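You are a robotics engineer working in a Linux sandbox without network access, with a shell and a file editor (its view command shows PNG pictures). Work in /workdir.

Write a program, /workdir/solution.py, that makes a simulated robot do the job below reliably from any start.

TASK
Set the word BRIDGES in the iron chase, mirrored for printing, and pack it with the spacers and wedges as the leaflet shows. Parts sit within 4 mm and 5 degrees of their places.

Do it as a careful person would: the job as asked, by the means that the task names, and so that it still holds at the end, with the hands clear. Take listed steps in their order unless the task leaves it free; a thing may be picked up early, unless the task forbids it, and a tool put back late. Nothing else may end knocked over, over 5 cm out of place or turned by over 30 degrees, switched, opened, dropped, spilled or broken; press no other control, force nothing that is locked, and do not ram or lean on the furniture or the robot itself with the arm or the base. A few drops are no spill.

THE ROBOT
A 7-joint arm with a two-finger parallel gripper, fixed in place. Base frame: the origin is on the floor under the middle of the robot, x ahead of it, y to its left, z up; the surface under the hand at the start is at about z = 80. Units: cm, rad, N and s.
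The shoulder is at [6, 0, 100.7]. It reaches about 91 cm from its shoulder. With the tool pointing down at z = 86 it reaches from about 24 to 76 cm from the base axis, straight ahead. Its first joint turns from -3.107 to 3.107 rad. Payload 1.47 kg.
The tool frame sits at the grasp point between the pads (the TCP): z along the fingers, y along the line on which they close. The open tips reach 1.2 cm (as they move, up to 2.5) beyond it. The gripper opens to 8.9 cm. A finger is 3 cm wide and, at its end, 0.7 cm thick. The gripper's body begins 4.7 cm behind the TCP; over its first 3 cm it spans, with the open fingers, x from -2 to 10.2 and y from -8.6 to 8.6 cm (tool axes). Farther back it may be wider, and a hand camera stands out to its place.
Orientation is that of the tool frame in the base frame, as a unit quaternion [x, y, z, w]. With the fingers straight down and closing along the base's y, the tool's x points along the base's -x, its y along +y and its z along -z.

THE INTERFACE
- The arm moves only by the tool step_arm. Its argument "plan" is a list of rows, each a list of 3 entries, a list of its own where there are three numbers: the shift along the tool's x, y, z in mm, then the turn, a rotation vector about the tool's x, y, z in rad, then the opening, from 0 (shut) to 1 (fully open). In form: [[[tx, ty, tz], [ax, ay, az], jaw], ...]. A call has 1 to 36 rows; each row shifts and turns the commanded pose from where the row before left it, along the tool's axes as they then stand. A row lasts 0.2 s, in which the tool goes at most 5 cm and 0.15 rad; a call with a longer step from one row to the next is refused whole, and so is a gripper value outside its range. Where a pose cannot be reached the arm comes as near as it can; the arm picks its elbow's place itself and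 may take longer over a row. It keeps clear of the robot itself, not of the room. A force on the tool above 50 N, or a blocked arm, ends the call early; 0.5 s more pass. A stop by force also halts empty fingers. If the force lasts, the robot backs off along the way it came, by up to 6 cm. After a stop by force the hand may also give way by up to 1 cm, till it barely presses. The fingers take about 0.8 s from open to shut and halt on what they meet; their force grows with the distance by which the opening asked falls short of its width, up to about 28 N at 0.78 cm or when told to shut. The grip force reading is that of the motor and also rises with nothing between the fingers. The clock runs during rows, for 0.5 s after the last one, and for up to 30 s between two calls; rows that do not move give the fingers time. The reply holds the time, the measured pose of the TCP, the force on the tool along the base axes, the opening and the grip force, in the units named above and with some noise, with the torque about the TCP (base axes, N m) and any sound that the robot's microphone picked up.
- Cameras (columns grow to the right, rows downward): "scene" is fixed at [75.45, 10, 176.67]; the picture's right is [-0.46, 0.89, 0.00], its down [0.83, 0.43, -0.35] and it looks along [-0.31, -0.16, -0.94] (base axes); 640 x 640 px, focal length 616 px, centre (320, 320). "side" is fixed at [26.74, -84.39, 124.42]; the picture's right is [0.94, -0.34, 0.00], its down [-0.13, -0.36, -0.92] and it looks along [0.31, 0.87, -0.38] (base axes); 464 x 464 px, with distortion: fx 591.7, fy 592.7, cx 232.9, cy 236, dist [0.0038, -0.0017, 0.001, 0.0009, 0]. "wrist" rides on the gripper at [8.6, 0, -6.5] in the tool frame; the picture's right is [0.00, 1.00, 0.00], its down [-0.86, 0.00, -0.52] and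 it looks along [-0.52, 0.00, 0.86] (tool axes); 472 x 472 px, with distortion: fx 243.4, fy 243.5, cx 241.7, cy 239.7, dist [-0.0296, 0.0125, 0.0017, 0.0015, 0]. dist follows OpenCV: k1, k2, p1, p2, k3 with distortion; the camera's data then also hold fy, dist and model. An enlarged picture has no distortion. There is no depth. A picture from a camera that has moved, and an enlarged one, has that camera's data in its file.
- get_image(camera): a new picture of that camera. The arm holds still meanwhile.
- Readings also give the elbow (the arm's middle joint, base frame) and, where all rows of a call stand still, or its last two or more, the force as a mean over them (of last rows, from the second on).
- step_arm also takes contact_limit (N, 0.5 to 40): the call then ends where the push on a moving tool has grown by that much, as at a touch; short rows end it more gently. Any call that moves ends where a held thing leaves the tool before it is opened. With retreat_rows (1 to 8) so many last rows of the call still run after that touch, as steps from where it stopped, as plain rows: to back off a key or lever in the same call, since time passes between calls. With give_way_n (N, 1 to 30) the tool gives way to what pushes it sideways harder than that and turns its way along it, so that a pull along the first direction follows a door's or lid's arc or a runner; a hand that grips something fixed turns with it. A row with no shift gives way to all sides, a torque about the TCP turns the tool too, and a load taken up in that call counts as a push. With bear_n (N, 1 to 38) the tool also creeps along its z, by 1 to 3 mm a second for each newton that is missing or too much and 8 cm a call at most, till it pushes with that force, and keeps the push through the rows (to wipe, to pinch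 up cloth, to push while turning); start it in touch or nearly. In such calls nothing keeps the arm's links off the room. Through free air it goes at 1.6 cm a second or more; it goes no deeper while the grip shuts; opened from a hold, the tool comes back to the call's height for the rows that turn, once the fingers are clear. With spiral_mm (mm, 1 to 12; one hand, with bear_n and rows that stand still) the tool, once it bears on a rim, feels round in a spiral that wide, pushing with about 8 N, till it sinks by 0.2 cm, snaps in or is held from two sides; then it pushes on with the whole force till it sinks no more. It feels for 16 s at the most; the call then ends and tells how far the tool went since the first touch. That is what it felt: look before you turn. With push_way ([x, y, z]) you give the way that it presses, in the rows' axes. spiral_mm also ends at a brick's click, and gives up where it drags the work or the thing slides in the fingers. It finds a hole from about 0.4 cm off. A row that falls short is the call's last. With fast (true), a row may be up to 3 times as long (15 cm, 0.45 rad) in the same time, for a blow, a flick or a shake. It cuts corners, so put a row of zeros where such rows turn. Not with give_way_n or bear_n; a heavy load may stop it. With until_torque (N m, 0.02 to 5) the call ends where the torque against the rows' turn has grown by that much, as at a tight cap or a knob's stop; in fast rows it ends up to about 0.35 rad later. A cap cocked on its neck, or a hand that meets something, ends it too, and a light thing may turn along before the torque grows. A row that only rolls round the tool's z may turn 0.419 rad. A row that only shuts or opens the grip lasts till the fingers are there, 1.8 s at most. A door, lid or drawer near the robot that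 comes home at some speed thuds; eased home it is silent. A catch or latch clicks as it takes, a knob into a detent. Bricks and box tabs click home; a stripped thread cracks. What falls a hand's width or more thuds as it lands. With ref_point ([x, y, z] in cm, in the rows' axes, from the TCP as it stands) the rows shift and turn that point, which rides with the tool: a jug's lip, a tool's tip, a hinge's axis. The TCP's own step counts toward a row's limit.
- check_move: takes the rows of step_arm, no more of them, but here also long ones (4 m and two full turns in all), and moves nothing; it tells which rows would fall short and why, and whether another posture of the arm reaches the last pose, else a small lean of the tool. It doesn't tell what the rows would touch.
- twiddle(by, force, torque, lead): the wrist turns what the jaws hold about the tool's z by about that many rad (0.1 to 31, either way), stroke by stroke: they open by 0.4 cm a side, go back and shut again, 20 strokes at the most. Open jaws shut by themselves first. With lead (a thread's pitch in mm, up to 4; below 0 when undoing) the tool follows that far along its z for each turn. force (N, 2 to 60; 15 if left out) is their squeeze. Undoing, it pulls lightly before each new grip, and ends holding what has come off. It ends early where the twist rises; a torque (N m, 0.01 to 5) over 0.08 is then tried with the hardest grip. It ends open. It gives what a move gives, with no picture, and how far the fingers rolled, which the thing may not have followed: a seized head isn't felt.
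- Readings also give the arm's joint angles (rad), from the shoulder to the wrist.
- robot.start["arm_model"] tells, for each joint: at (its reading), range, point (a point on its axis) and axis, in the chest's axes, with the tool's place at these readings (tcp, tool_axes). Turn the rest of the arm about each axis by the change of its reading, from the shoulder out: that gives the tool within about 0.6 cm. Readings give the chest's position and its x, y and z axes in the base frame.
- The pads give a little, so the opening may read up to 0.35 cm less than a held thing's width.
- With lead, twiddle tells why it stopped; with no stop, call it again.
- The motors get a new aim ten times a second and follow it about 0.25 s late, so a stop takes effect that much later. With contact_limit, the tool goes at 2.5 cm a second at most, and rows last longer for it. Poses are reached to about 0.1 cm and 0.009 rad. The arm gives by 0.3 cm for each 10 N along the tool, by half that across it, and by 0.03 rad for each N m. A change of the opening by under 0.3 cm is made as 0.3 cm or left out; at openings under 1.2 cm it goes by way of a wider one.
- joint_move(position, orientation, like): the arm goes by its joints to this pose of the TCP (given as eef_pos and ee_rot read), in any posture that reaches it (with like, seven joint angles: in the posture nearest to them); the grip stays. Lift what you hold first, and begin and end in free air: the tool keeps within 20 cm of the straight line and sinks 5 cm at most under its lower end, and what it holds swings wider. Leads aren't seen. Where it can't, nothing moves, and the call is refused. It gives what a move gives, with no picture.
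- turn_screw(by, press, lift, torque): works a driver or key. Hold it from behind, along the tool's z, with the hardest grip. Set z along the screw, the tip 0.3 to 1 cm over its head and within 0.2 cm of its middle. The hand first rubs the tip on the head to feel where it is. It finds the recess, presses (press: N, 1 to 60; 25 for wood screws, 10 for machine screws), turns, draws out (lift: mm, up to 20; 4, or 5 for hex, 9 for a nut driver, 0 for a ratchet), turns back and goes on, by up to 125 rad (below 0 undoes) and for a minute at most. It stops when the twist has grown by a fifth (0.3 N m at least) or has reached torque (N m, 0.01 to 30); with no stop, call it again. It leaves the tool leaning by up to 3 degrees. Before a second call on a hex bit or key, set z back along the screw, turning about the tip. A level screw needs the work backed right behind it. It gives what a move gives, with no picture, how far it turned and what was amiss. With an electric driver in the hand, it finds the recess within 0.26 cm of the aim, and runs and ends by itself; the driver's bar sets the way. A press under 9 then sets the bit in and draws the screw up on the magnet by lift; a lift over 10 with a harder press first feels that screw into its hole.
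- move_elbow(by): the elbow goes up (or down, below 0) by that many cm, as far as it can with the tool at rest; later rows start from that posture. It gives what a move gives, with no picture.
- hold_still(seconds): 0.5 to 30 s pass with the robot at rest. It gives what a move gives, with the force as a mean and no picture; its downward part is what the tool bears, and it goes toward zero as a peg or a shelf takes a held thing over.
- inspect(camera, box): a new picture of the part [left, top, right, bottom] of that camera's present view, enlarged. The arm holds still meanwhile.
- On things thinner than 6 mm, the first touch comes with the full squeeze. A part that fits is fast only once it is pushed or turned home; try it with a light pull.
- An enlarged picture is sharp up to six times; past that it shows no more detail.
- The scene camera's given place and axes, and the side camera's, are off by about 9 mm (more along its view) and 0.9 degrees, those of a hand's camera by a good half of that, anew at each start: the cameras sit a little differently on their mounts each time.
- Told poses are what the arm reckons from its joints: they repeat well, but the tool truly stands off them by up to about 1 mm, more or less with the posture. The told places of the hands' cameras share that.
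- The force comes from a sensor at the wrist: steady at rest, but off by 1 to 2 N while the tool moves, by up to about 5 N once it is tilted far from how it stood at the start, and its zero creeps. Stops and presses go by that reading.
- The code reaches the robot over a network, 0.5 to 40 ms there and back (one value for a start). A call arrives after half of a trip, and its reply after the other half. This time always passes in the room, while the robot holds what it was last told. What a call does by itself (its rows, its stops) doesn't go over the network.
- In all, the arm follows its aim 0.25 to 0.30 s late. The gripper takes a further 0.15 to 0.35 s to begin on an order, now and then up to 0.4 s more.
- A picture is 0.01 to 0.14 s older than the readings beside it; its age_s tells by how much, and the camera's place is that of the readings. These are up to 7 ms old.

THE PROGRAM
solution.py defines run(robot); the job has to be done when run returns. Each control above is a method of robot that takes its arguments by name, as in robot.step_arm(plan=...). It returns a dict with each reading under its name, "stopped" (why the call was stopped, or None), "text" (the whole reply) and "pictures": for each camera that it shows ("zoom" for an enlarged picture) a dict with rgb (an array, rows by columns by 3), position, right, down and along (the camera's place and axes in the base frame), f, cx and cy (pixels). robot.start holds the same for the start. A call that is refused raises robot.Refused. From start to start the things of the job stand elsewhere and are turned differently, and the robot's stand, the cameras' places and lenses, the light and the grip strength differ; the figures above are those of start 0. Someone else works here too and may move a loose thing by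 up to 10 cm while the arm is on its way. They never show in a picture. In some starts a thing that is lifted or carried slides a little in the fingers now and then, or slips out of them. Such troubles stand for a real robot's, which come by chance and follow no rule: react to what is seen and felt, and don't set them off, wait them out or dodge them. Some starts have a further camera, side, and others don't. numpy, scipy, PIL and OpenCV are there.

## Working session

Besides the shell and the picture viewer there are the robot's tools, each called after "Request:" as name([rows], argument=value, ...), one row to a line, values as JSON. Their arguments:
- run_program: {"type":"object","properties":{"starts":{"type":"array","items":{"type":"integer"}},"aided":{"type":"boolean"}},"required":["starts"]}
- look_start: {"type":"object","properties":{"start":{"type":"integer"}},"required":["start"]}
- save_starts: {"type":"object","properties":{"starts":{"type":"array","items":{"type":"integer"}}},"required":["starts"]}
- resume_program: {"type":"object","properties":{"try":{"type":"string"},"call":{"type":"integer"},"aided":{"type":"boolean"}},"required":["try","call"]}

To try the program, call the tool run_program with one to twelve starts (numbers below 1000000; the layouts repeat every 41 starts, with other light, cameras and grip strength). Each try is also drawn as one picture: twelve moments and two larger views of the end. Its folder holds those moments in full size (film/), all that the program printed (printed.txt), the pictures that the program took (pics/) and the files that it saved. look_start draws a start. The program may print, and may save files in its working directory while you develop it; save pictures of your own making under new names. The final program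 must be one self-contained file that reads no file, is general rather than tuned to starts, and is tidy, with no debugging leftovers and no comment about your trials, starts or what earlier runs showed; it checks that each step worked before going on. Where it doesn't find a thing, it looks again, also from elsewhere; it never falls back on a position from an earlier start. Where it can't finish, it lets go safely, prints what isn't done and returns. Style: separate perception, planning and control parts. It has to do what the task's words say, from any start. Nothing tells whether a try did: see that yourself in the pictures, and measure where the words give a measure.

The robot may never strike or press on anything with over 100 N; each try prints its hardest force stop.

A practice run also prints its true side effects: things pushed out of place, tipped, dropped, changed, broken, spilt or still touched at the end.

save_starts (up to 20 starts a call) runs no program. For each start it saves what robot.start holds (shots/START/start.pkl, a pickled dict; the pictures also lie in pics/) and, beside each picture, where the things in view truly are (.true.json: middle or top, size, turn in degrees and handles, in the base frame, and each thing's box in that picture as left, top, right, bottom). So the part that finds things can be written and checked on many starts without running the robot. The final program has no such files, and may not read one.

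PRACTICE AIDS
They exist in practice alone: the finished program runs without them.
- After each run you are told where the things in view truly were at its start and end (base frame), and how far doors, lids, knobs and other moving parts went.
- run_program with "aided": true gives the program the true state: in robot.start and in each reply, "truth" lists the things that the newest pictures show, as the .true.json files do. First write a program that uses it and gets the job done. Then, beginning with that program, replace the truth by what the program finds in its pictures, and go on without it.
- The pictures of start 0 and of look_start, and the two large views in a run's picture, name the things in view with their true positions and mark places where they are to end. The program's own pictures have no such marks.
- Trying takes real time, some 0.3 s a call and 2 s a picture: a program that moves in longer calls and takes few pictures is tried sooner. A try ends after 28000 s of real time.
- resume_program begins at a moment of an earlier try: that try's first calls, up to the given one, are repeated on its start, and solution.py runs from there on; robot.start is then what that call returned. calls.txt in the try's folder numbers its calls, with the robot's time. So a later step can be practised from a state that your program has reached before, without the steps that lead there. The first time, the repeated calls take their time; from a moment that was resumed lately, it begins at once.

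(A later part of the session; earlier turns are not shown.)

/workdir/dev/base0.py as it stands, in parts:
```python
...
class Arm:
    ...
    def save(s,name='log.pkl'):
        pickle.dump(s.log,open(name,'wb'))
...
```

View /workdir/pics/m1.png

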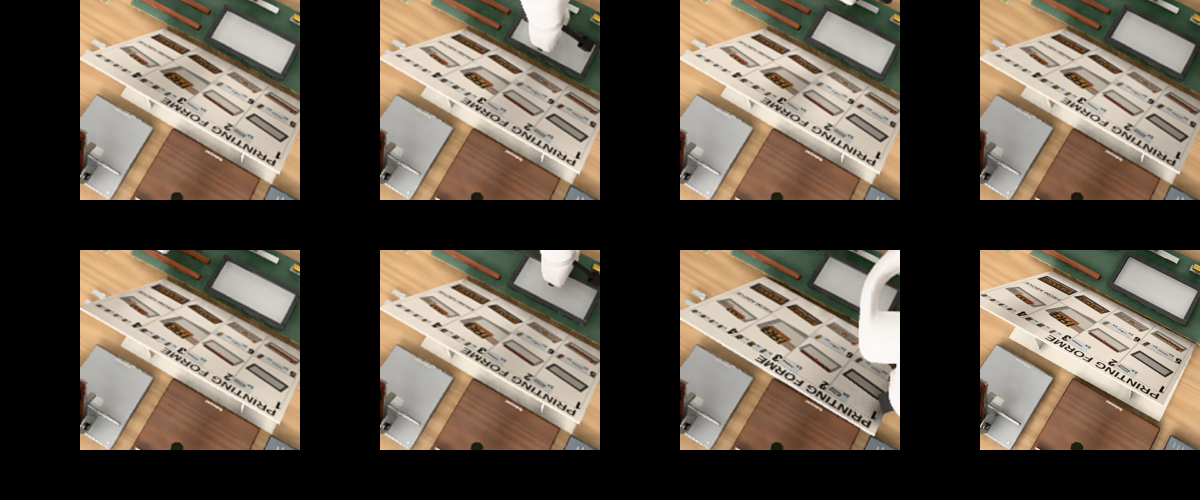

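Request:
run_program(starts=[0], aided=true)

```text
start 0: the program ran to its end; ended at 97 s after 89 calls; force stops 0; side effects: none; picture: runs/006_start0/film.png
truly, at the start (base frame, cm): long spacer middle [60.6, -32.8, 82.3], turned -90.0 degrees; letter b block middle [49.6, 14.4, 82.7], turned -86.0 degrees; letter r block middle [67.2, 19.2, 81.2], turned 167.0 degrees; letter i block middle [56.9, 6.6, 82.7], turned 81.0 degrees; letter d block middle [41.6, 24.5, 81.2], turned 109.0 degrees; letter g block middle [49.6, 7.9, 82.7], turned -87.0 degrees; letter e block middle [58.2, 24.3, 82.7], turned 71.0 degrees; letter s block middle [45.1, -36.8, 82.7], turned -126.0 degrees; short spacer middle [49.0, -23.5, 82.3], turned 108.0 degrees; long spacer middle [55.9, -32.8, 82.3], turned -90.0 degrees; short wedge middle [47.5, -1.6, 83.4], turned -90.0 degrees; long wedge middle [47.5, -14.1, 83.4], turned -90.0 degrees; iron chase middle [57.3, -9.1, 82.1], turned -90.0 degrees; typesetting board middle [54.1, -9.1, 80.7], turned -90.0 degrees; printing forme leaflet middle [74.4, -10.5, 93.3], turned -90.0 degrees; loan card middle [58.0, 30.0, 80.1], turned -180.0 degrees
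truly, at the end (base frame, cm): long spacer middle [60.6, -32.8, 82.3], turned -90.0 degrees; letter b block middle [49.6, 14.4, 82.7], turned -86.0 degrees; letter r block middle [67.2, 19.2, 81.2], turned 167.0 degrees; letter i block middle [56.9, 6.6, 82.7], turned 81.0 degrees; letter d block middle [41.6, 24.5, 81.2], turned 109.0 degrees; letter g block middle [49.6, 7.9, 82.7], turned -87.0 degrees; letter e block middle [58.2, 24.3, 82.7], turned 71.0 degrees; letter s block middle [45.1, -36.8, 82.7], turned -126.0 degrees; short spacer middle [49.0, -23.5, 82.3], turned 108.0 degrees; long spacer middle [55.9, -32.8, 82.3], turned -90.0 degrees; short wedge middle [47.5, -1.6, 83.4], turned -90.0 degrees; long wedge middle [47.5, -14.1, 83.4], turned -90.0 degrees; typesetting board middle [54.1, -9.1, 80.7], turned -90.0 degrees; iron chase middle [57.3, -9.1, 82.1], turned -90.0 degrees; printing forme leaflet middle [74.4, -10.5, 93.3], turned -90.0 degrees; loan card middle [58.0, 30.0, 80.1], turned -180.0 degrees
truly, parts that move: embossing press lever turns from 0 (shut) to 48 (open) degrees: -0 at the start, -0 to -0 on the way, -0 at the end
mes; it has an f, cx and cy of its own (472, 472, 3)
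leaf_above [ 55.45 -21.67 101.61] 44.71079349517822 4.80 times; it has an f, cx and cy of its own (472, 472, 3)
leaf [ 52.68  -4.79 116.57] 46.906633377075195 1.35 times; it has an f, cx and cy of its own (472, 472, 3)
leaf2 [ 61.6    5.58 122.84] 51.40299439430237 1.50 times; it has an f, cx and cy of its own (472, 472, 3)
leaf3 [ 56.95 -22.08 121.51] 57.563056230545044 1.47 times; it has an f, cx and cy of its own (472, 472, 3)
grip 8.89 8.88 0.0 [-0.1, -0.2, 0.2] 83.6
grip 4 3.96 0.1 [-0.2, -0.1, 0.2] 85.2
grip 1.3 1.29 0.1 [-0.3, -0.2, -0.1] 86.3
go [42.35 -1.89 99.39] err [ 0.09 -0.07 -0.03] [-0.003  0.    -0.002] q [1.637, 1.016, -2.119, 2.258, 0.808, 1.576, 1.103] F [-0.4, -0.1, 0.0] None t 87.9 []
go [42.35 -1.89 99.39] err [-0.04 -0.03  0.01] [ 0.  0. -0.] q [1.642, 1.018, -2.124, 2.264, 0.808, 1.576, 1.101] F [-0.1, 0.0, 0.3] None t 88.7 []
go [42.35 -1.89 99.39] err [ 0.06  0.07 -0.03] [-0.003  0.    -0.   ] q [1.641, 1.016, -2.121, 2.262, 0.81, 1.576, 1.103] F [-0.4, -0.3, 0.2] None t 89.4 []
go [42.35 -1.89 99.39] err [-0.06  0.01  0.  ] [ 0.005  0.004 -0.   ] q [1.639, 1.011, -2.122, 2.262, 0.808, 1.581, 1.1] F [-0.4, 0.1, 0.1] None t 90.2 []
go [48.19 -2.52 90.42] err [0.11 0.05 0.04] [ 0.002 -0.001 -0.   ] q [1.485, 0.826, -1.758, 2.246, 0.867, 1.246, 0.616] F [-0.2, 0.0, 0.2] None t 91.5 []
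go [48.19 -2.52 90.42] err [-0.06 -0.03 -0.07] [-0.001 -0.004 -0.   ] q [1.492, 0.829, -1.761, 2.257, 0.871, 1.243, 0.614] F [-0.3, 0.2, 0.3] None t 92.2 []
go [48.19 -2.52 90.42] err [-0.05 -0.02  0.06] [-0.001 -0.004 -0.   ] q [1.492, 0.829, -1.765, 2.255, 0.869, 1.244, 0.616] F [-0.1, -0.2, 0.2] None t 93.0 []
go [48.19 -2.52 90.42] err [-0.02  0.03  0.05] [ 0.002  0.006 -0.   ] q [1.48, 0.824, -1.756, 2.243, 0.862, 1.255, 0.62] F [0.0, -0.2, 0.1] None t 93.7 []
go [40.68 -3.44 97.42] err [ 0.07 -0.02  0.02] [-0.004  0.002 -0.   ] q [1.677, 1.007, -2.131, 2.354, 0.796, 1.51, 0.991] F [-0.4, -0.5, -0.2] None t 95.2 []
go [40.68 -3.44 97.42] err [-0.05 -0.02 -0.04] [-0.005  0.003  0.001] q [1.679, 1.007, -2.133, 2.358, 0.796, 1.51, 0.988] F [-0.1, -0.3, 0.0] None t 96.0 []
go [40.68 -3.44 97.42] err [ 0.04  0.02 -0.03] [ 0.008 -0.001 -0.   ] q [1.677, 1.0, -2.135, 2.356, 0.801, 1.511, 0.986] F [-0.1, -0.5, 0.3] None t 96.7 []
go [40.68 -3.44 97.42] err [-0.04  0.02 -0.01] [-0.001 -0.006  0.001] q [1.682, 1.009, -2.138, 2.363, 0.801, 1.506, 0.986] F [-0.5, -0.3, -0.2] None t 97.5 []
70.26532506942749
```

```bash
cd /workdir; python3 -c "
import pickle
from PIL import Image
L=pickle.load(open('runs/006_start0/log.pkl','rb'))
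print([t for t,_ in L])
D={t:list(r['pictures'].values())[0] for t,r in L}
print({k:v for k,v in D['full'].items() if k!='rgb'})
names=['chase0','chase4','full','c_r','c_l','sw_top','sw_end','sw_side','G_side','lw_side','leaf_above','leaf','leaf2','fing8.89','fing4','fing1.3']
m=Image.new('RGB',(4*472,4*472))
for k,n in enumerate(names): m.paste(Image.fromarray(D[n]['rgb']),((k%4)*472,(k//4)*472))
m.save('pics/m1.png')
"
```

```text
['chase0', 'chase1', 'chase2', 'chase3', 'chase4', 'chase5', 'chase6', 'chase7', 'chase8', 'full', 'fullraw', 'c_r', 'c_l', 'sw_top', 'sw_end', 'sw_side', 'G_side', 'lw_side', 'leaf_above', 'leaf', 'leaf2', 'leaf3', 'fing8.89', 'fing4', 'fing1.3']
{'position': array([ 57.18, -10.68, 112.17]), 'right': array([-1.    ,  0.0012,  0.0044]), 'down': array([0.0024, 0.9593, 0.2824]), 'along': array([-0.0039,  0.2824, -0.9593]), 'f': 239.3, 'cx': 242.8, 'cy': 240.8, 'age_s': 0.09}
```

View /workdir/pics/m1.png

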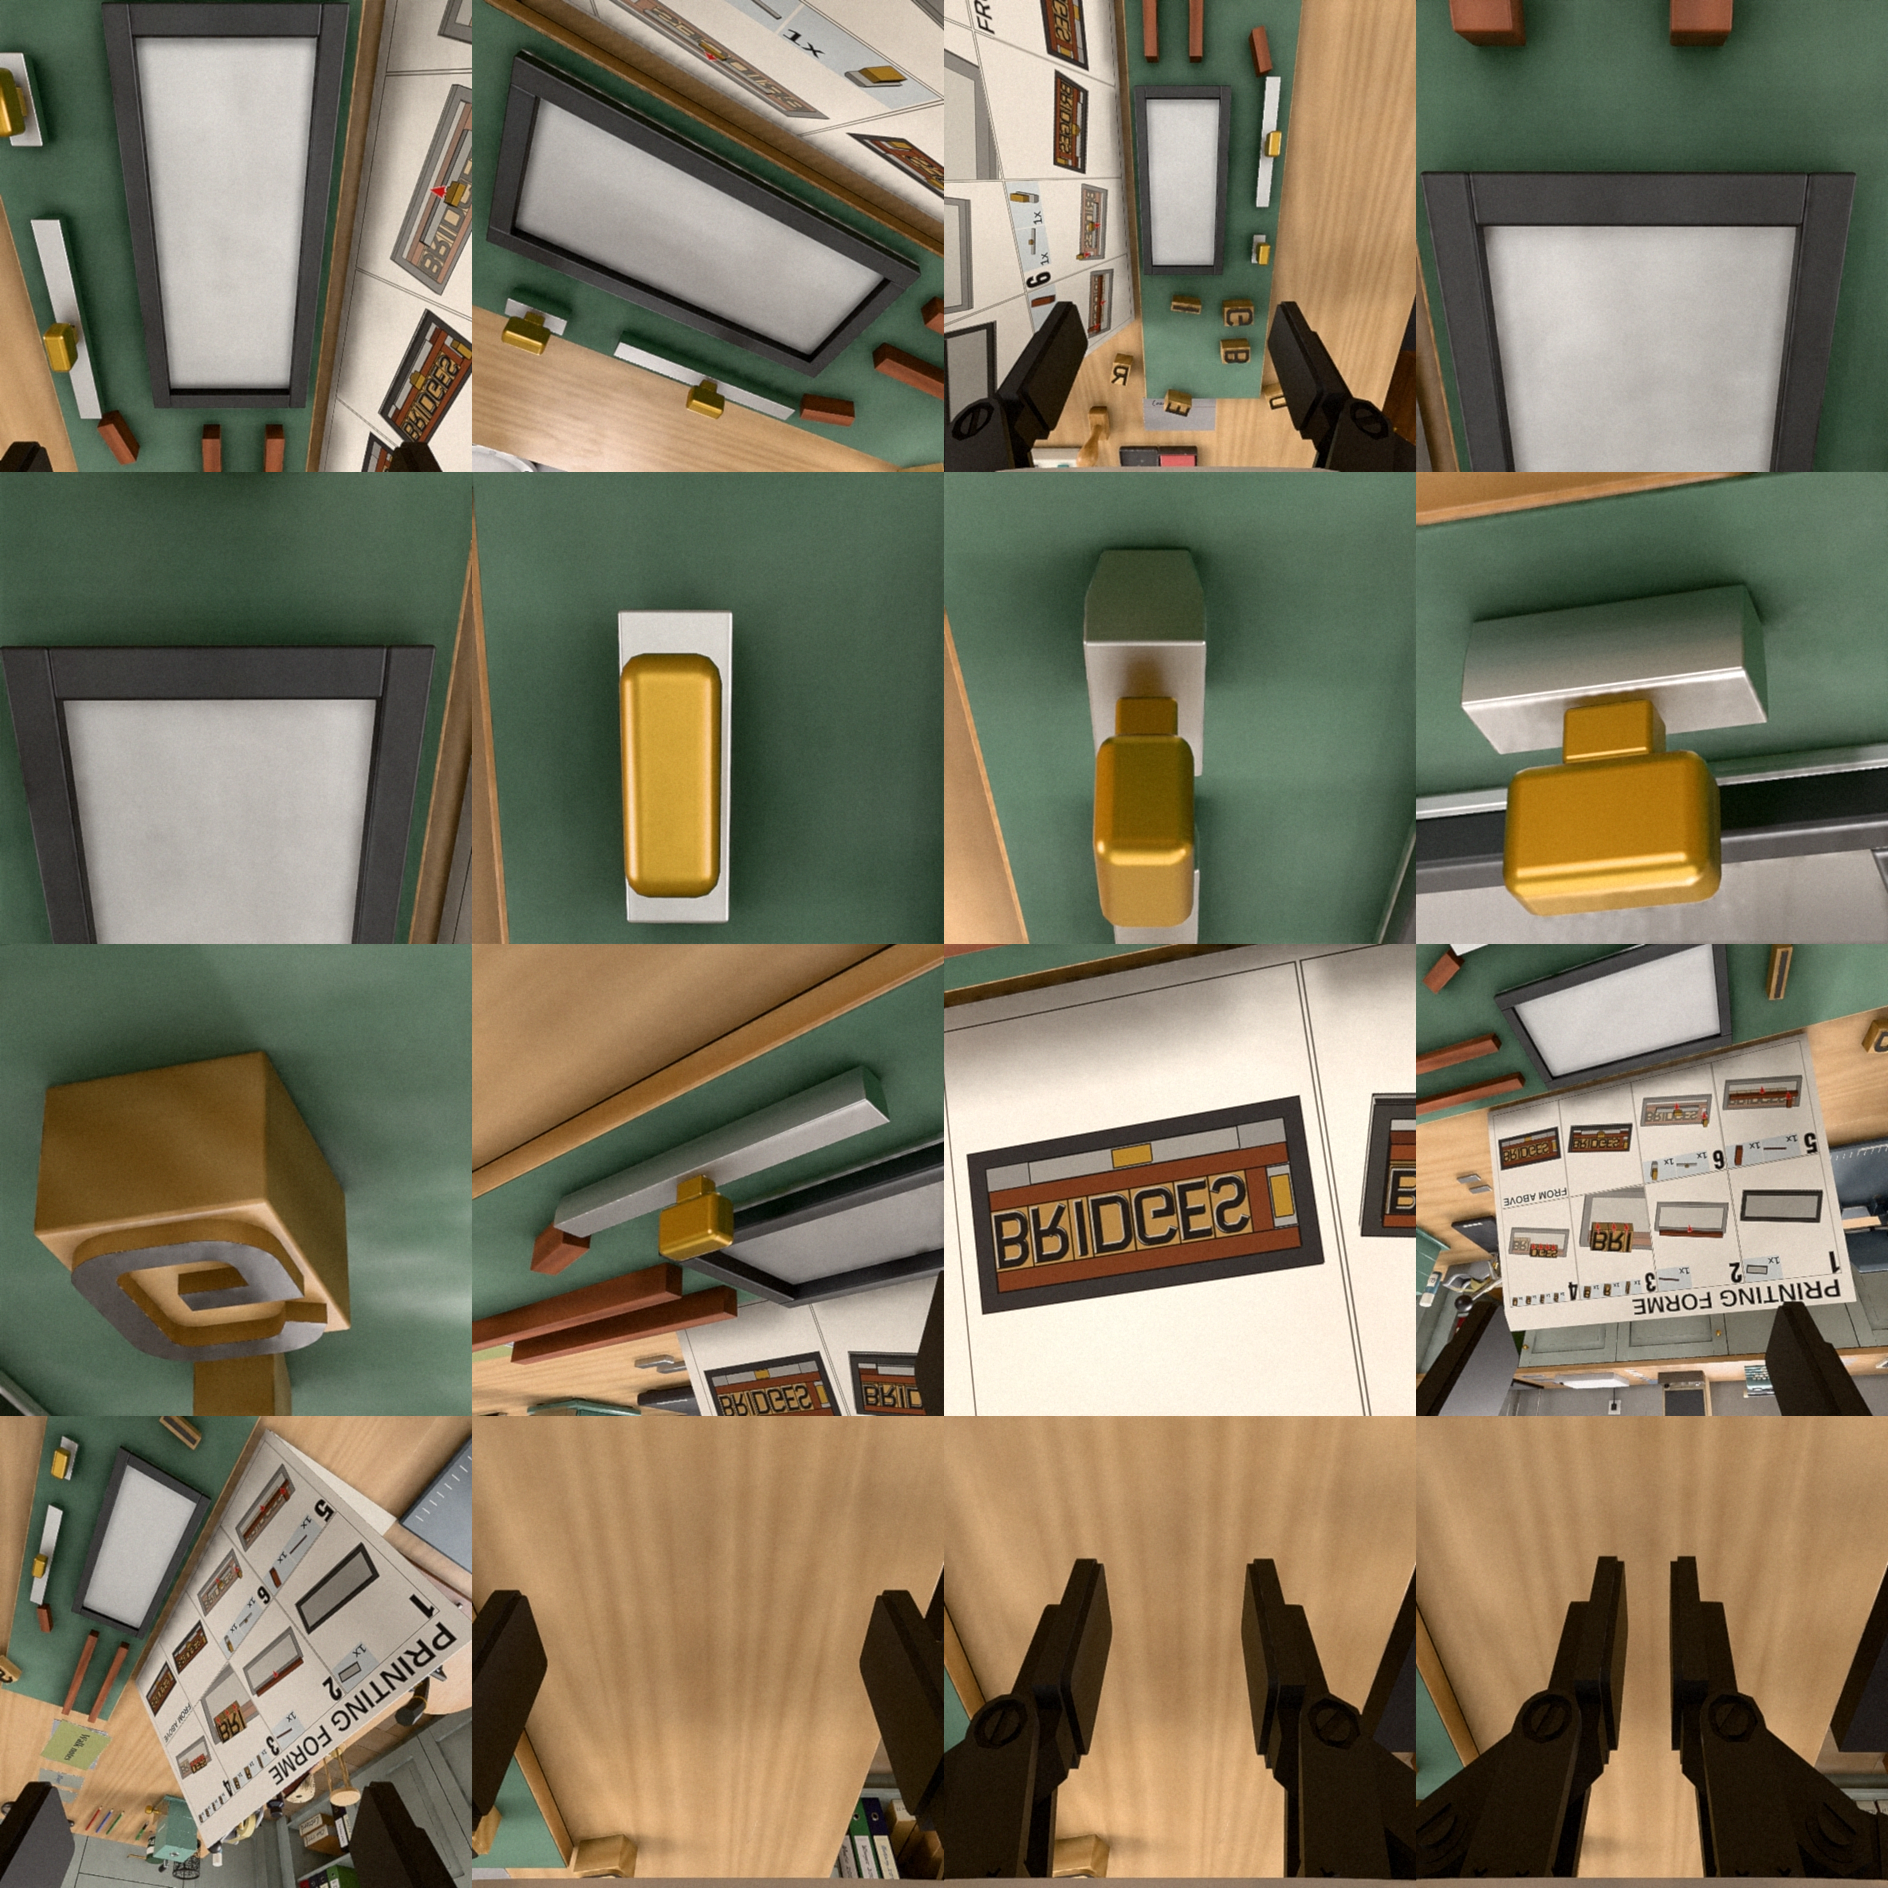

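```bash
cd /workdir; python3 -c "
import pickle,numpy as np
from scipy.spatial.transform import Rotation as Rot
from PIL import Image
np.set_printoptions(precision=3,suppress=True,linewidth=200)
m=Image.new('RGB',(4*472,5*200))
for s in range(20):
    d=pickle.load(open(f'shots/{s}/start.pkl','rb')); c=d['pictures']['wrist']
    R=Rot.from_quat(d['ee_rot']).as_matrix(); p=np.array(d['eef_pos'])
    if s<8: print(s,R.T@(c['position']-p),R.T@c['right'],R.T@c['along'],c['f'],c['cx'],c['cy'],c['dist'],d['joint angles'])
    m.paste(Image.fromarray(c['rgb'][272:]),((s%4)*472,(s//4)*200))
m.resize((1416,750)).save('pics/m1.png')
L=pickle.load(open('runs/006_start0/log.pkl','rb'))
for t,r in L[:9]:
    c=r['pictures']['zoom']; p,R,g=r['pose']; print(t,R.T@(c['position']-p),R.T@c['right'],R.T@c['along'],c['f'],c['cx'],c['cy'])
"
```

```text
0 [ 8.76  0.05 -6.45] [-0.002  1.    -0.   ] [-0.515 -0.001  0.857] 243.4 241.7 239.7 [-0.03   0.013  0.002  0.002  0.   ] [1.477, -0.6, -0.887, 1.794, -0.461, 1.737, -2.538]
1 [ 8.53  -0.063 -6.45 ] [ 0.  1. -0.] [-0.517  0.     0.856] 243.4 241.7 239.7 [-0.03   0.013  0.002  0.002  0.   ] [-0.464, 0.003, -0.04, 1.763, 0.0, 1.374, 2.637]
2 [ 8.64  -0.163 -6.48 ] [-0.001  1.     0.   ] [-0.517 -0.001  0.856] 243.4 241.7 239.7 [-0.03   0.013  0.002  0.002  0.   ] [-0.749, -0.183, 0.173, 1.761, 0.031, 1.56, 2.56]
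3 [ 8.67  -0.163 -6.45 ] [-0.001  1.    -0.001] [-0.517  0.     0.856] 243.4 241.7 239.7 [-0.03   0.013  0.002  0.002  0.   ] [-0.695, -0.188, 0.159, 1.972, 0.03, 1.358, 2.595]
4 [ 8.64   0.147 -6.46 ] [-0.     1.    -0.001] [-0.517  0.001  0.856] 243.4 241.7 239.7 [-0.03   0.013  0.002  0.002  0.   ] [-1.557, -0.749, 0.883, 1.817, 0.572, 1.813, 2.464]
5 [ 8.823  0.04  -6.422] [-0.     1.     0.001] [-0.518 -0.001  0.855] 243.4 241.7 239.7 [-0.03   0.013  0.002  0.002  0.   ] [1.201, -0.831, -0.756, 2.018, -0.541, 1.766, -2.621]
6 [ 8.67  0.13 -6.47] [0.    1.    0.001] [-0.517 -0.001  0.856] 243.4 241.7 239.7 [-0.03   0.013  0.002  0.002  0.   ] [-0.829, -0.243, -0.024, 1.974, -0.007, 1.41, 2.288]
7 [ 8.49  0.02 -6.47] [ 0.002  1.    -0.001] [-0.519  0.002  0.855] 243.4 241.7 239.7 [-0.03   0.013  0.002  0.002  0.   ] [-0.319, -0.19, -0.407, 1.731, -0.075, 1.587, 2.423]
chase0 [ 8.632 -0.11  -6.454] [-0.002  1.     0.001] [-0.515 -0.002  0.857] 415.6 237.3 336.8
chase1 [ 8.605 -0.096 -6.459] [-0.001  1.     0.003] [-0.518 -0.003  0.855] 450.9 238.2 346.2
chase2 [ 8.698 -0.108 -6.404] [-0.002  1.     0.001] [-0.516 -0.002  0.857] 450.9 238.2 342.3
chase3 [ 8.747 -0.034 -6.46 ] [-0.001  1.    -0.   ] [-0.515 -0.     0.857] 450.9 236.4 346.2
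chase4 [ 8.569 -0.099 -6.407] [-0.     1.     0.001] [-0.52  -0.001  0.854] 494.7 266.4 369.0
chase5 [ 8.53   0.105 -6.48 ] [-0.  1. -0.] [-0.518  0.     0.855] 449.1 239.2 342.9
chase6 [ 8.581  0.114 -6.441] [-0.002  1.    -0.002] [-0.518  0.001  0.856] 417.2 236.4 336.4
chase7 [ 8.681  0.148 -6.465] [-0.     1.    -0.003] [-0.517  0.002  0.856] 452.8 237.3 343.8
chase8 [ 8.61   0.131 -6.435] [-0.     1.    -0.003] [-0.519  0.003  0.855] 521.1 238.3 361.6
```

View /workdir/pics/m1.png

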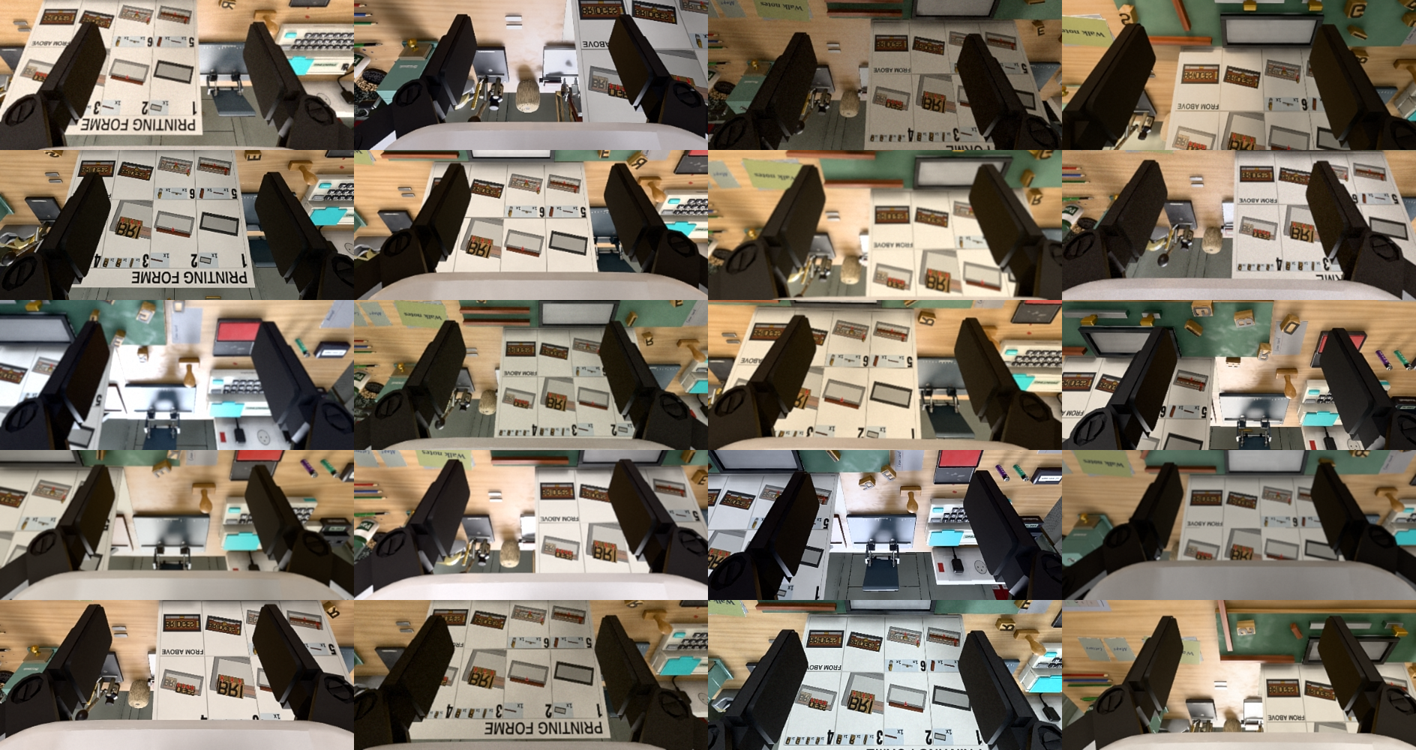

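```bash
cd /workdir; python3 -c "
import pickle,numpy as np
from scipy.spatial.transform import Rotation as Rot
np.set_printoptions(precision=3,suppress=True,linewidth=200)
L=pickle.load(open('runs/006_start0/log.pkl','rb'))
A=[];b=[];Ms=[]
for t,r in L:
    c=list(r['pictures'].values())[0]; p,R,g=r['pose']
    C=np.array([c['right'],c['down'],c['along']]).T
    Ms.append(R.T@C)
M=Rot.from_matrix(Ms).mean().as_matrix(); print(M, np.degrees(np.arctan2(-M[0,2],M[2,2])))
for t,r in L:
    c=list(r['pictures'].values())[0]; p,R,g=r['pose']
    C=np.array([c['right'],c['down'],c['along']]).T; R2=C@M.T
    A.append(np.hstack([R2,np.eye(3)])); b.append(c['position']-p)
x=np.linalg.lstsq(np.vstack(A),np.hstack(b),rcond=None)[0]; print(x)
for (t,r),a,bb,m in zip(L,A,b,Ms): print(t,bb-a@x,Rot.from_matrix(m@M.T).as_rotvec())
"
```

```text
[[-0.001 -0.856 -0.517]
 [ 1.    -0.001 -0.   ]
 [-0.    -0.517  0.856]] 31.13346947187056
[ 8.626 -0.002 -6.49  -0.146  0.031 -0.042]
chase0 [ 0.019 -0.012 -0.01 ] [0.001 0.002 0.001]
chase1 [ 0.028 -0.002  0.03 ] [ 0.003 -0.002  0.   ]
chase2 [-0.008 -0.011 -0.037] [0.001 0.001 0.001]
chase3 [ 0.007 -0.01  -0.009] [-0.     0.002 -0.   ]
chase4 [0.018 0.016 0.022] [ 0.001 -0.003 -0.001]
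chase5 [-0.003  0.004  0.026] [-0.    -0.001 -0.001]
chase6 [0.023 0.029 0.018] [-0.002 -0.001  0.001]
chase7 [-0.027  0.008  0.019] [-0.002 -0.    -0.001]
chase8 [-0.013 -0.008  0.003] [-0.003 -0.003 -0.001]
full [-0.013 -0.008  0.003] [-0.003 -0.003 -0.001]
fullraw [-0.013 -0.008  0.003] [-0.003 -0.003 -0.001]
c_r [-0.012 -0.001  0.027] [-0.003 -0.001 -0.   ]
c_l [-0.002  0.002  0.025] [0.003 0.001 0.002]
sw_top [-0.034 -0.007 -0.011] [0.002 0.002 0.   ]
sw_end [-0.001 -0.005 -0.009] [0.005 0.001 0.   ]
sw_side [-0.    -0.015 -0.006] [ 0.     0.003 -0.001]
G_side [-0.008 -0.004 -0.048] [ 0.001  0.002 -0.001]
lw_side [ 0.001 -0.024 -0.034] [ 0.002  0.001 -0.   ]
leaf_above [ 0.011  0.001 -0.017] [0.001 0.001 0.   ]
leaf [-0.002  0.002 -0.037] [-0.001  0.001 -0.   ]
leaf2 [0.011 0.025 0.02 ] [0.003 0.003 0.002]
leaf3 [ 0.    -0.014 -0.003] [-0.001  0.     0.   ]
fing8.89 [0.006 0.015 0.008] [-0.002 -0.002 -0.   ]
fing4 [0.006 0.015 0.008] [-0.002 -0.002 -0.   ]
fing1.3 [0.006 0.015 0.008] [-0.002 -0.002 -0.   ]
```

```bash
cd /workdir; cat > dev/cal0.py <<'EOF'
import pickle,numpy as np,cv2,sys
from scipy.spatial.transform import Rotation as Rot
np.set_printoptions(precision=3,suppress=True,linewidth=200)
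def rv(v): return cv2.Rodrigues(np.array(v,float))[0]
def edges(img,uv,uv2,reach):
    t=uv2-uv; t/=np.linalg.norm(t,axis=1)[:,None]; n=np.c_[t[:,1],-t[:,0]]
    step=max(0.5,reach/10); s=np.arange(-12,13)*step
    im=cv2.GaussianBlur(img,(0,0),max(0.6,step*0.7))
    prof=0
    for k in (-1.5,0,1.5):
        q=(uv+k*t)[:,None]+s[None,:,None]*n[:,None]-0.5
        prof=prof+cv2.remap(im,q[...,0].astype('f4'),q[...,1].astype('f4'),cv2.INTER_LINEAR)/3
    g=np.linalg.norm(prof[:,2:]-prof[:,:-2],axis=2); ss=s[1:-1]
    k=np.clip(np.argmax(g*np.exp(-0.5*(ss/reach)**2),1),1,len(ss)-2); i=np.arange(len(k))
    a,b,c=g[i,k-1],g[i,k],g[i,k+1]
    off=ss[k]+step*np.clip(0.5*(a-c)/np.minimum(a-2*b+c,-1e-6),-1,1)
    return n,uv+off[:,None]*n,b
def load(run):
    return pickle.load(open(f'runs/{run}/log.pkl','rb'))
A=np.radians(31.13); M=np.array([[0,-np.cos(A),-np.sin(A)],[1,0,0],[0,-np.sin(A),np.cos(A)]])
def cam(r,x,mode):
    c=list(r['pictures'].values())[0]; C=np.array([c['right'],c['down'],c['along']]).T
    Rt=C@M.T; p=c['position']-Rt@np.array([8.626,0,-6.49])-np.array([-0.146,0.031,-0.042])
    if mode>=1: p=r['pose'][0]
    if mode>=2: Rt=r['pose'][1]
    return Rt@rv(x[3:6])@M, p+Rt@(np.array([8.626,0,-6.49])+x[:3]), c
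def pr(K,P):
    R,p,c=K; q=(P-p)@R
    return q[:,:2]/q[:,2:]*c['f']+[c['cx'],c['cy']]
def chase_pts(d):
    Lo,Wo,Li,Wi,H,F=d
    out=[]
    for (a,b,z,kind) in ((Lo/2,Wo/2,H,'o'),(Li/2,Wi/2,H,'it'),(Li/2,Wi/2,F,'ib')):
        for n in ((1,0),(-1,0),(0,1),(0,-1)):
            m=20 if n[0] else 44
            for u in np.linspace(-.85,.85,m):
                P=[n[0]*a,u*b,z] if n[0] else [u*a,n[1]*b,z]
                out.append(P+[abs(n[1]),abs(n[0]),0]+[n[0],n[1],0]+[('o','it','ib').index(kind)])
    return np.array(out)
def world(x):
    E=chase_pts(x[10:16]); R=rv([0,0,x[9]]); return E[:,:3]@R.T+x[6:9],E[:,3:6]@R.T,E[:,6:9]@R.T,E[:,9]
def solve(L,mode,free):
    x=np.r_[np.zeros(6),57.3,-9.1,81.5,-np.pi/2,22.4,10.7,20,8.3,1.3,0.3]; x0=x.copy()
    for reach in (16,12,8,5,3,2,2):
        obs=[]
        P,T,N,kind=world(x)
        for t,r in L:
            K=cam(r,x,mode); v=K[1]-P; fac=(v*N).sum(1)/np.linalg.norm(v,axis=1)
            ok=np.where(kind==0,fac<-0.02,np.where(kind==1,fac>0.02,fac<-0.02))
            uv=pr(K,P); ok&=(uv>10).all(1)&(uv<462).all(1)
            img=np.sqrt(K[2]['rgb'].astype('f4')/255) if 0 else K[2]['rgb'].astype('f4')/255
            n,q,g=edges(img,uv[ok],pr(K,P+.05*T)[ok],reach); obs.append((r,ok,n,q))
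        def res(x):
            P=world(x)[0]
            return np.concatenate([((pr(cam(r,x,mode),P[ok])-q)*n).sum(1) for r,ok,n,q in obs])
        for it in range(3):
            r0=res(x); J=np.array([(res(x+1e-4*e)-r0)/1e-4 for e in np.eye(16)[free]]).T
            w=1/(1+(r0/(reach/4))**2)
            x[free]-=np.linalg.solve(J.T@(J*w[:,None])+1e-3*np.eye(len(free)),J.T@(w*r0))
    r0=res(x); k=0; per=[]
    for r,ok,n,q in obs: per.append(np.median(abs(r0[k:k+ok.sum()]))); k+=ok.sum()
    print(mode,x,np.median(abs(r0)),np.array(per)); return x
if __name__=='__main__':
    L=[(t,r) for t,r in load('006_start0') if t.startswith('chase') or t in('c_r','c_l')]
    for mode in (0,1,2):
        solve(L,mode,list(range(16)))
    solve(L,0,list(range(10))+[12,13,15])
EOF
python3 dev/cal0.py
```

```text
0 [ 0.489  0.502  0.518  0.002  0.002 -0.003 57.219 -9.111 80.656 -1.57  23.344 11.965 19.501  8.03  -0.717  1.474] 0.5249174563842862 [0.857 0.832 0.251 0.611 0.343 0.458 0.378 0.531 0.623 0.34  0.664]
1 [ 0.499  0.481  0.489  0.003  0.002 -0.006 57.219 -9.109 80.658 -1.566 23.354 11.962 19.522  8.055 -0.706  1.464] 0.47171570081787906 [0.716 0.682 0.3   0.72  0.344 0.28  0.391 0.798 0.492 0.442 0.617]
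2 [ 0.765  0.388  0.393  0.001 -0.005 -0.013 57.256 -9.127 80.546 -1.559 23.674 12.239 19.71   8.118 -0.884  1.53 ] 0.5388448292067672 [0.513 1.396 0.314 0.613 0.494 0.556 0.433 0.807 0.444 0.431 0.567]
0 [-0.194  0.501  1.901  0.006  0.014 -0.011 57.227 -9.139 79.027 -1.562 22.4   10.7   18.73   7.726  1.3    2.566] 0.7283509627141516 [0.789 1.072 0.92  0.773 1.033 0.609 0.478 0.635 0.534 0.432 0.992]
```

```bash
cd /workdir; python3 - <<'EOF'
import re
s=open('dev/cal0.py').read()
s=s.replace("def solve(L,mode,free):","def solve(L,mode,free_all):").replace("for reach in (16,12,8,5,3,2,2):\n        obs=[]","for stage,reach in enumerate((20,14,10,7,5,4,3,2,2,2)):\n        obs=[]; free=list(range(10)) if stage<5 else free_all")
s=s.replace("uv=pr(K,P); ok&=","ok&=(kind>0)|(stage>3); uv=pr(K,P); ok&=")
s=s.replace("solve(L,mode,list(range(16)))","solve(L,mode,list(range(14))+[15])")
s=s.replace("    solve(L,0,list(range(10))+[12,13,15])","""    x=solve(L,0,list(range(10))+[12,13,15])
    ims=[]
    for t,r in L[:9]+L[-2:]+L[:1]:
        K=cam(r,x,0); im=K[2]['rgb'].copy()
        for u in pr(K,world(x)[0]): cv2.circle(im,(int(u[0]*16-8),int(u[1]*16-8)),12,(255,0,0),-1,cv2.LINE_AA,4)
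        ims.append(im)
    cv2.imwrite('pics/m1.png',np.vstack([np.hstack(ims[i:i+3]) for i in (0,6)])[...,::-1])""")
open('dev/cal0.py','w').write(s)
EOF
python3 dev/cal0.py
```

```text
0 [ 0.468  0.524 -0.163  0.001  0.011  0.003 57.22  -9.109 81.496 -1.576 22.299 10.64  20.057  8.301  1.3    0.506] 0.2911460224287479 [0.303 0.26  0.272 0.461 0.552 0.148 0.318 0.245 0.289 0.197 0.194]
1 [ 0.497  0.472 -0.144  0.     0.01   0.001 57.217 -9.112 81.44  -1.574 22.328 10.663 20.09   8.311  1.3    0.515] 0.2010503008962533 [0.139 0.178 0.139 0.305 0.333 0.088 0.183 0.148 0.248 0.471 0.305]
2 [ 0.593  0.396 -0.186 -0.001  0.008 -0.005 57.255 -9.128 81.415 -1.568 22.436 10.698 20.181  8.351  1.3    0.49 ] 0.28603712642529455 [0.265 0.277 0.156 0.275 0.444 0.418 0.217 0.194 0.242 0.453 0.279]
0 [ 0.528  0.517 -0.231  0.001  0.01   0.002 57.219 -9.108 81.461 -1.575 22.4   10.7   20.131  8.333  1.3    0.53 ] 0.3113475851011607 [0.299 0.304 0.317 0.484 0.411 0.13  0.349 0.302 0.33  0.16  0.24 ]
```

View /workdir/pics/m1.png

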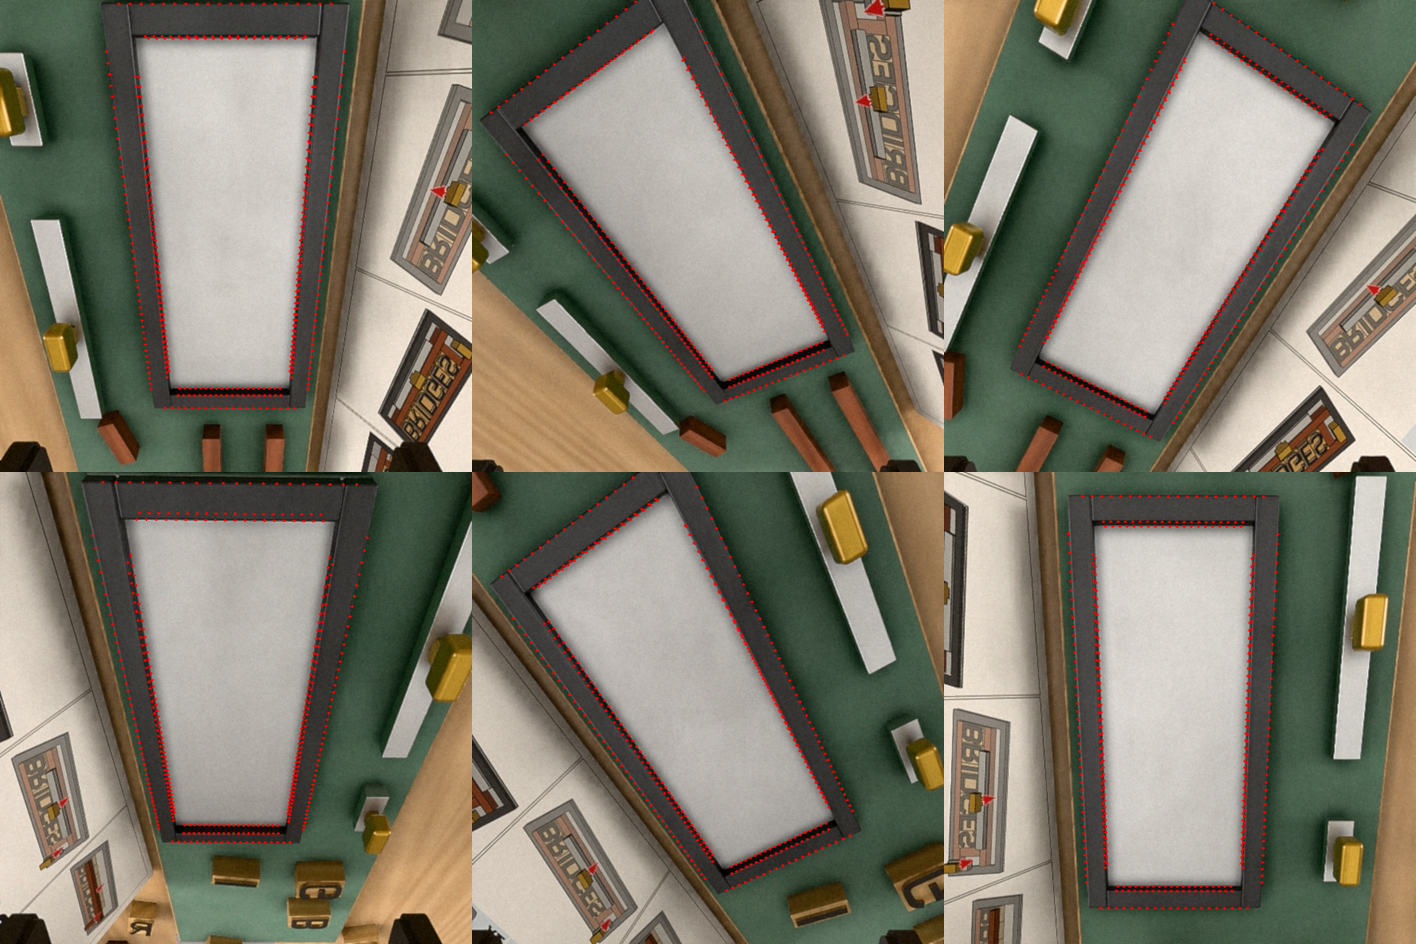

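```bash
cd /workdir; cat > dev/cal1.py <<'EOF'
from cal0 import *
X=np.array([0.48,0.50,-0.15,0.0005,0.0105,0.002])
L5=dict(load('005_start0')); L6=dict(load('006_start0'))
def rect(K,T,w,h,px=0.01):
    gx,gy=np.meshgrid((np.arange(int(w/px))+.5)*px-w/2,h/2-(np.arange(int(h/px))+.5)*px)
    P=np.stack([gx,gy,0*gx],-1).reshape(-1,3)@T[0].T+T[1]
    uv=(pr(K,P)-.5).reshape(gx.shape+(2,)).astype('f4')
    return cv2.remap(K[2]['rgb'],uv[...,0],uv[...,1],cv2.INTER_CUBIC)
if __name__=='__main__':
    tr={t['name']:t for t in L5['Lb']['truth']}
    import json
    tr={t['name']:t for t in json.load(open('shots/0/pics/000_scene.true.json'))['things']}
    ims=[];G={}
    for n in 'bridges':
        t=tr[f'letter {n} block']; K=cam(L5['L'+n],X,0); w=t['size'][0]
        x=np.array([*t['centre'][:2],np.radians(t['yaw'])]); z=t['foot_top_z'][1]
        E=[];Tn=[]
        for u in np.linspace(-.9,.9,30):
            E+=[[w/2,2*u,0],[-w/2,2*u,0],[u*w/2,2,0],[u*w/2,-2,0]]; Tn+=[[0,1,0],[0,1,0],[1,0,0],[1,0,0]]
        E=np.array(E);Tn=np.array(Tn)
        im=rect(K,(rv([0,0,x[2]]),np.r_[x[:2],z]),3.6,4.8).astype('f4')
        wood=(im[...,0]-im[...,2])/(im.sum(2)+1)
        m=((wood<0.12)&(im[...,1]<im[...,0]+8)&(im.sum(2)<400)).astype('u1')
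        m=cv2.morphologyEx(m,cv2.MORPH_OPEN,np.ones((5,5)))
        k,lab,st,_=cv2.connectedComponentsWithStats(m); m=(lab==1+np.argmax(st[1:,4])).astype('u1')
        ys,xs=np.nonzero(m); print(n,w,'glyph x',xs.min()*.01-1.8,(xs.max()+1)*.01-1.8,'y',2.4-(ys.max()+1)*.01,2.4-ys.min()*.01)
        G[n]=m
        im=im.astype('u1').copy()
        for g in np.arange(-1.5,1.6,.5): cv2.line(im,(int(180+g*100),0),(int(180+g*100),480),(0,0,255),1)
        for g in np.arange(-2,2.1,.5): cv2.line(im,(0,int(240+g*100)),(360,int(240+g*100)),(0,0,255),1)
        ims.append(im)
    pickle.dump(G,open('dev/glyphmasks.pkl','wb'))
    ims.append(ims[0]*0)
    cv2.imwrite('pics/m1.png',np.vstack([np.hstack(ims[:4]),np.hstack(ims[4:])])[...,::-1])
EOF
PYTHONPATH=dev python3 dev/cal1.py
```

```text
Traceback (most recent call last):
  File "/workdir/dev/cal1.py", line 1, in <module>
    from cal0 import *
  File "/workdir/dev/cal0.py", line 1, in <module>
    import pickle,numpy as np,cv2,sys
ModuleNotFoundError: No module named 'cv2'
```

View /workdir/pics/m1.png

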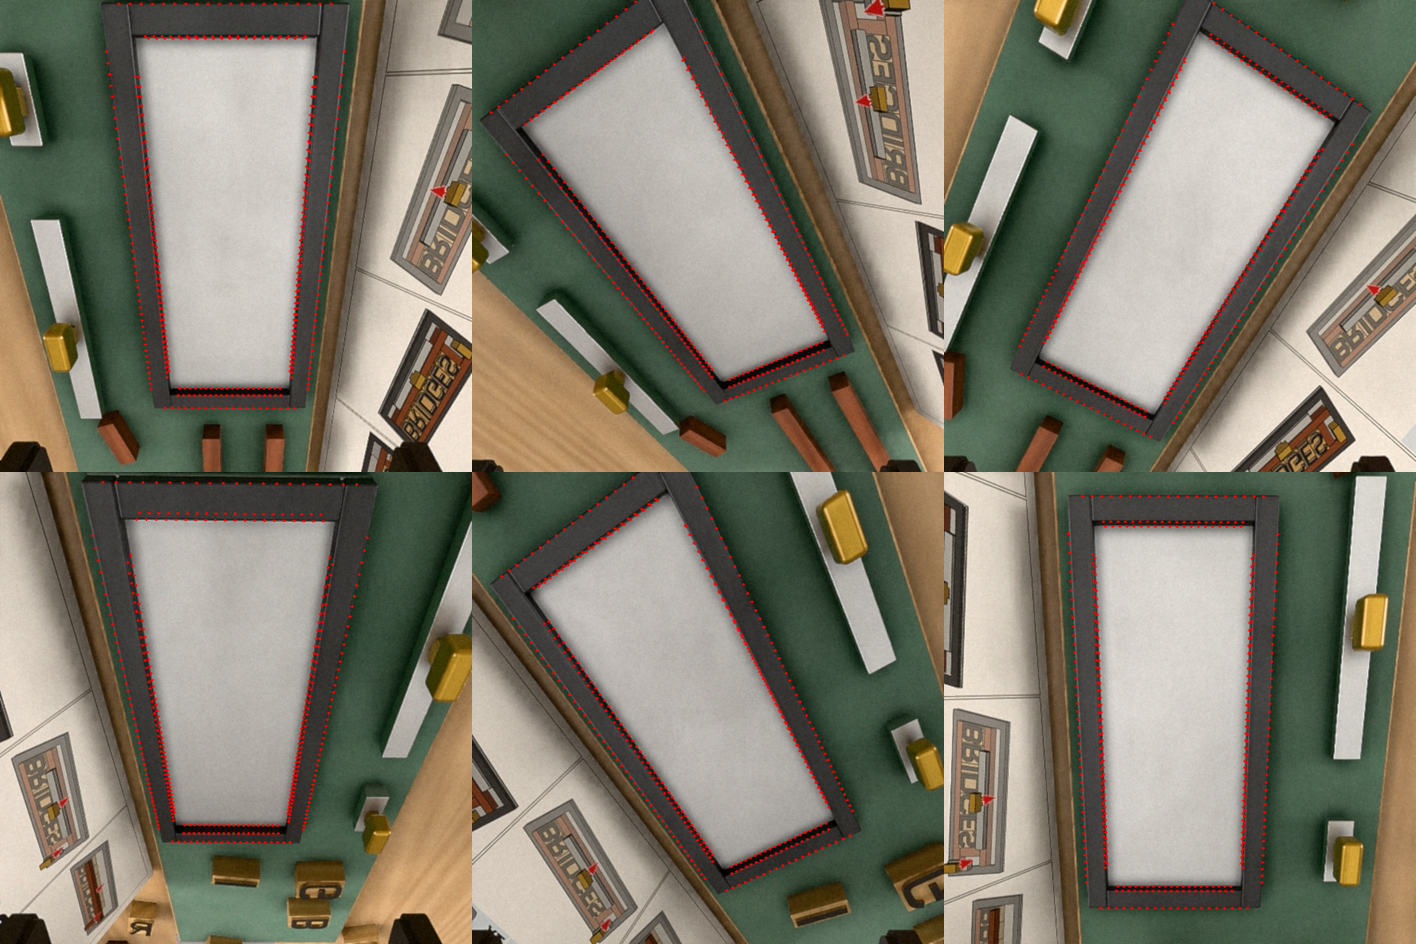

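```bash
cd /workdir; python3 - <<'EOF'
s=open('dev/cal1.py').read()
s=s.replace("        im=rect(K,","""        x=np.r_[x,1,1]
        def W(x): return (E*[x[3],x[4],1])@rv([0,0,x[2]]).T+np.r_[x[:2],z-0.33]
        img=K[2]['rgb'].astype('f4')/255
        # start from the glyph's bounding box
        for it in range(2):
            im=rect(K,(rv([0,0,x[2]]),np.r_[x[:2],z]),3.6,4.8).astype('f4'); wood=(im[...,0]-im[...,2])/(im.sum(2)+1)
            m=cv2.morphologyEx(((wood<0.12)&(im[...,1]<im[...,0]+8)&(im.sum(2)<400)).astype('u1'),cv2.MORPH_OPEN,np.ones((5,5)))
            k,lab,st,_=cv2.connectedComponentsWithStats(m); b=st[1+np.argmax(st[1:,4])]
            x[:2]+=(rv([0,0,x[2]])@[(b[0]+b[2]/2)*.01-1.8,2.4-(b[1]+b[3]/2)*.01,0])[:2]
        for reach in (4,3,2,2):
            nn,q,g=edges(img,pr(K,W(x)),pr(K,W(x)+.05*Tn@rv([0,0,x[2]]).T),reach)
            f=lambda x:((pr(K,W(x))-q)*nn).sum(1)
            for it in range(3):
                r0=f(x); J=np.array([(f(x+1e-4*e)-r0)/1e-4 for e in np.eye(5)]).T; ww=1/(1+(r0/1)**2)
                x-=np.linalg.solve(J.T@(J*ww[:,None]),J.T@(ww*r0))
        print(n,t['centre'],t['yaw'],x[:2],np.degrees(x[2]),'size',x[3]*w,x[4]*4,np.median(abs(f(x))))
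        im=rect(K,""",1)
open('dev/cal1.py','w').write(s)
EOF
python3 dev/cal1.py
```

```text
b [49.6, 14.4, 82.7] -86.0 [49.542 14.431] -86.22498124741838 size 2.6175498317752792 4.0330994655883465 0.07134843057350462
b 2.6 glyph x -1.1400000000000001 1.14 y -1.7900000000000005 1.7999999999999998
r [67.2, 19.2, 81.2] 167.0 [67.19  19.166] 166.97108720876741 size 2.7158344719397967 3.998199815419762 0.09561260478456024
r 2.7 glyph x -1.1600000000000001 1.1900000000000002 y -1.7900000000000005 1.79
i [56.9, 6.6, 82.7] 81.0 [56.873  6.582] 81.18281313351491 size 1.3120847354454617 4.036968582054463 0.0522832863772902
i 1.3 glyph x -0.26 0.26 y -1.8000000000000003 1.79
d [41.6, 24.5, 81.2] 109.0 [41.609 24.553] 108.40892495389849 size 2.8214749671911026 4.029677754838479 0.0677250556082909
d 2.8 glyph x -1.24 1.24 y -1.7900000000000005 1.79
g [49.6, 7.9, 82.7] -87.0 [49.648  7.939] -87.2668096236781 size 2.919180597081074 4.030934181386749 0.06162181286250944
g 2.9 glyph x -1.32 1.2899999999999998 y -1.7900000000000005 1.79
e [58.2, 24.3, 82.7] 71.0 [58.217 24.3  ] 71.1329893997124 size 2.2121037697066495 4.026255642608954 0.07064326901595383
e 2.2 glyph x -0.9400000000000001 0.9400000000000002 y -1.7900000000000005 1.79
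s [45.1, -36.8, 82.7] -126.0 [ 44.952 -36.906] -126.748112050726 size 2.4203167904119165 4.028009239891526 0.04881001644814957
s 2.4 glyph x -1.06 1.0599999999999998 y -1.7900000000000005 1.79
```

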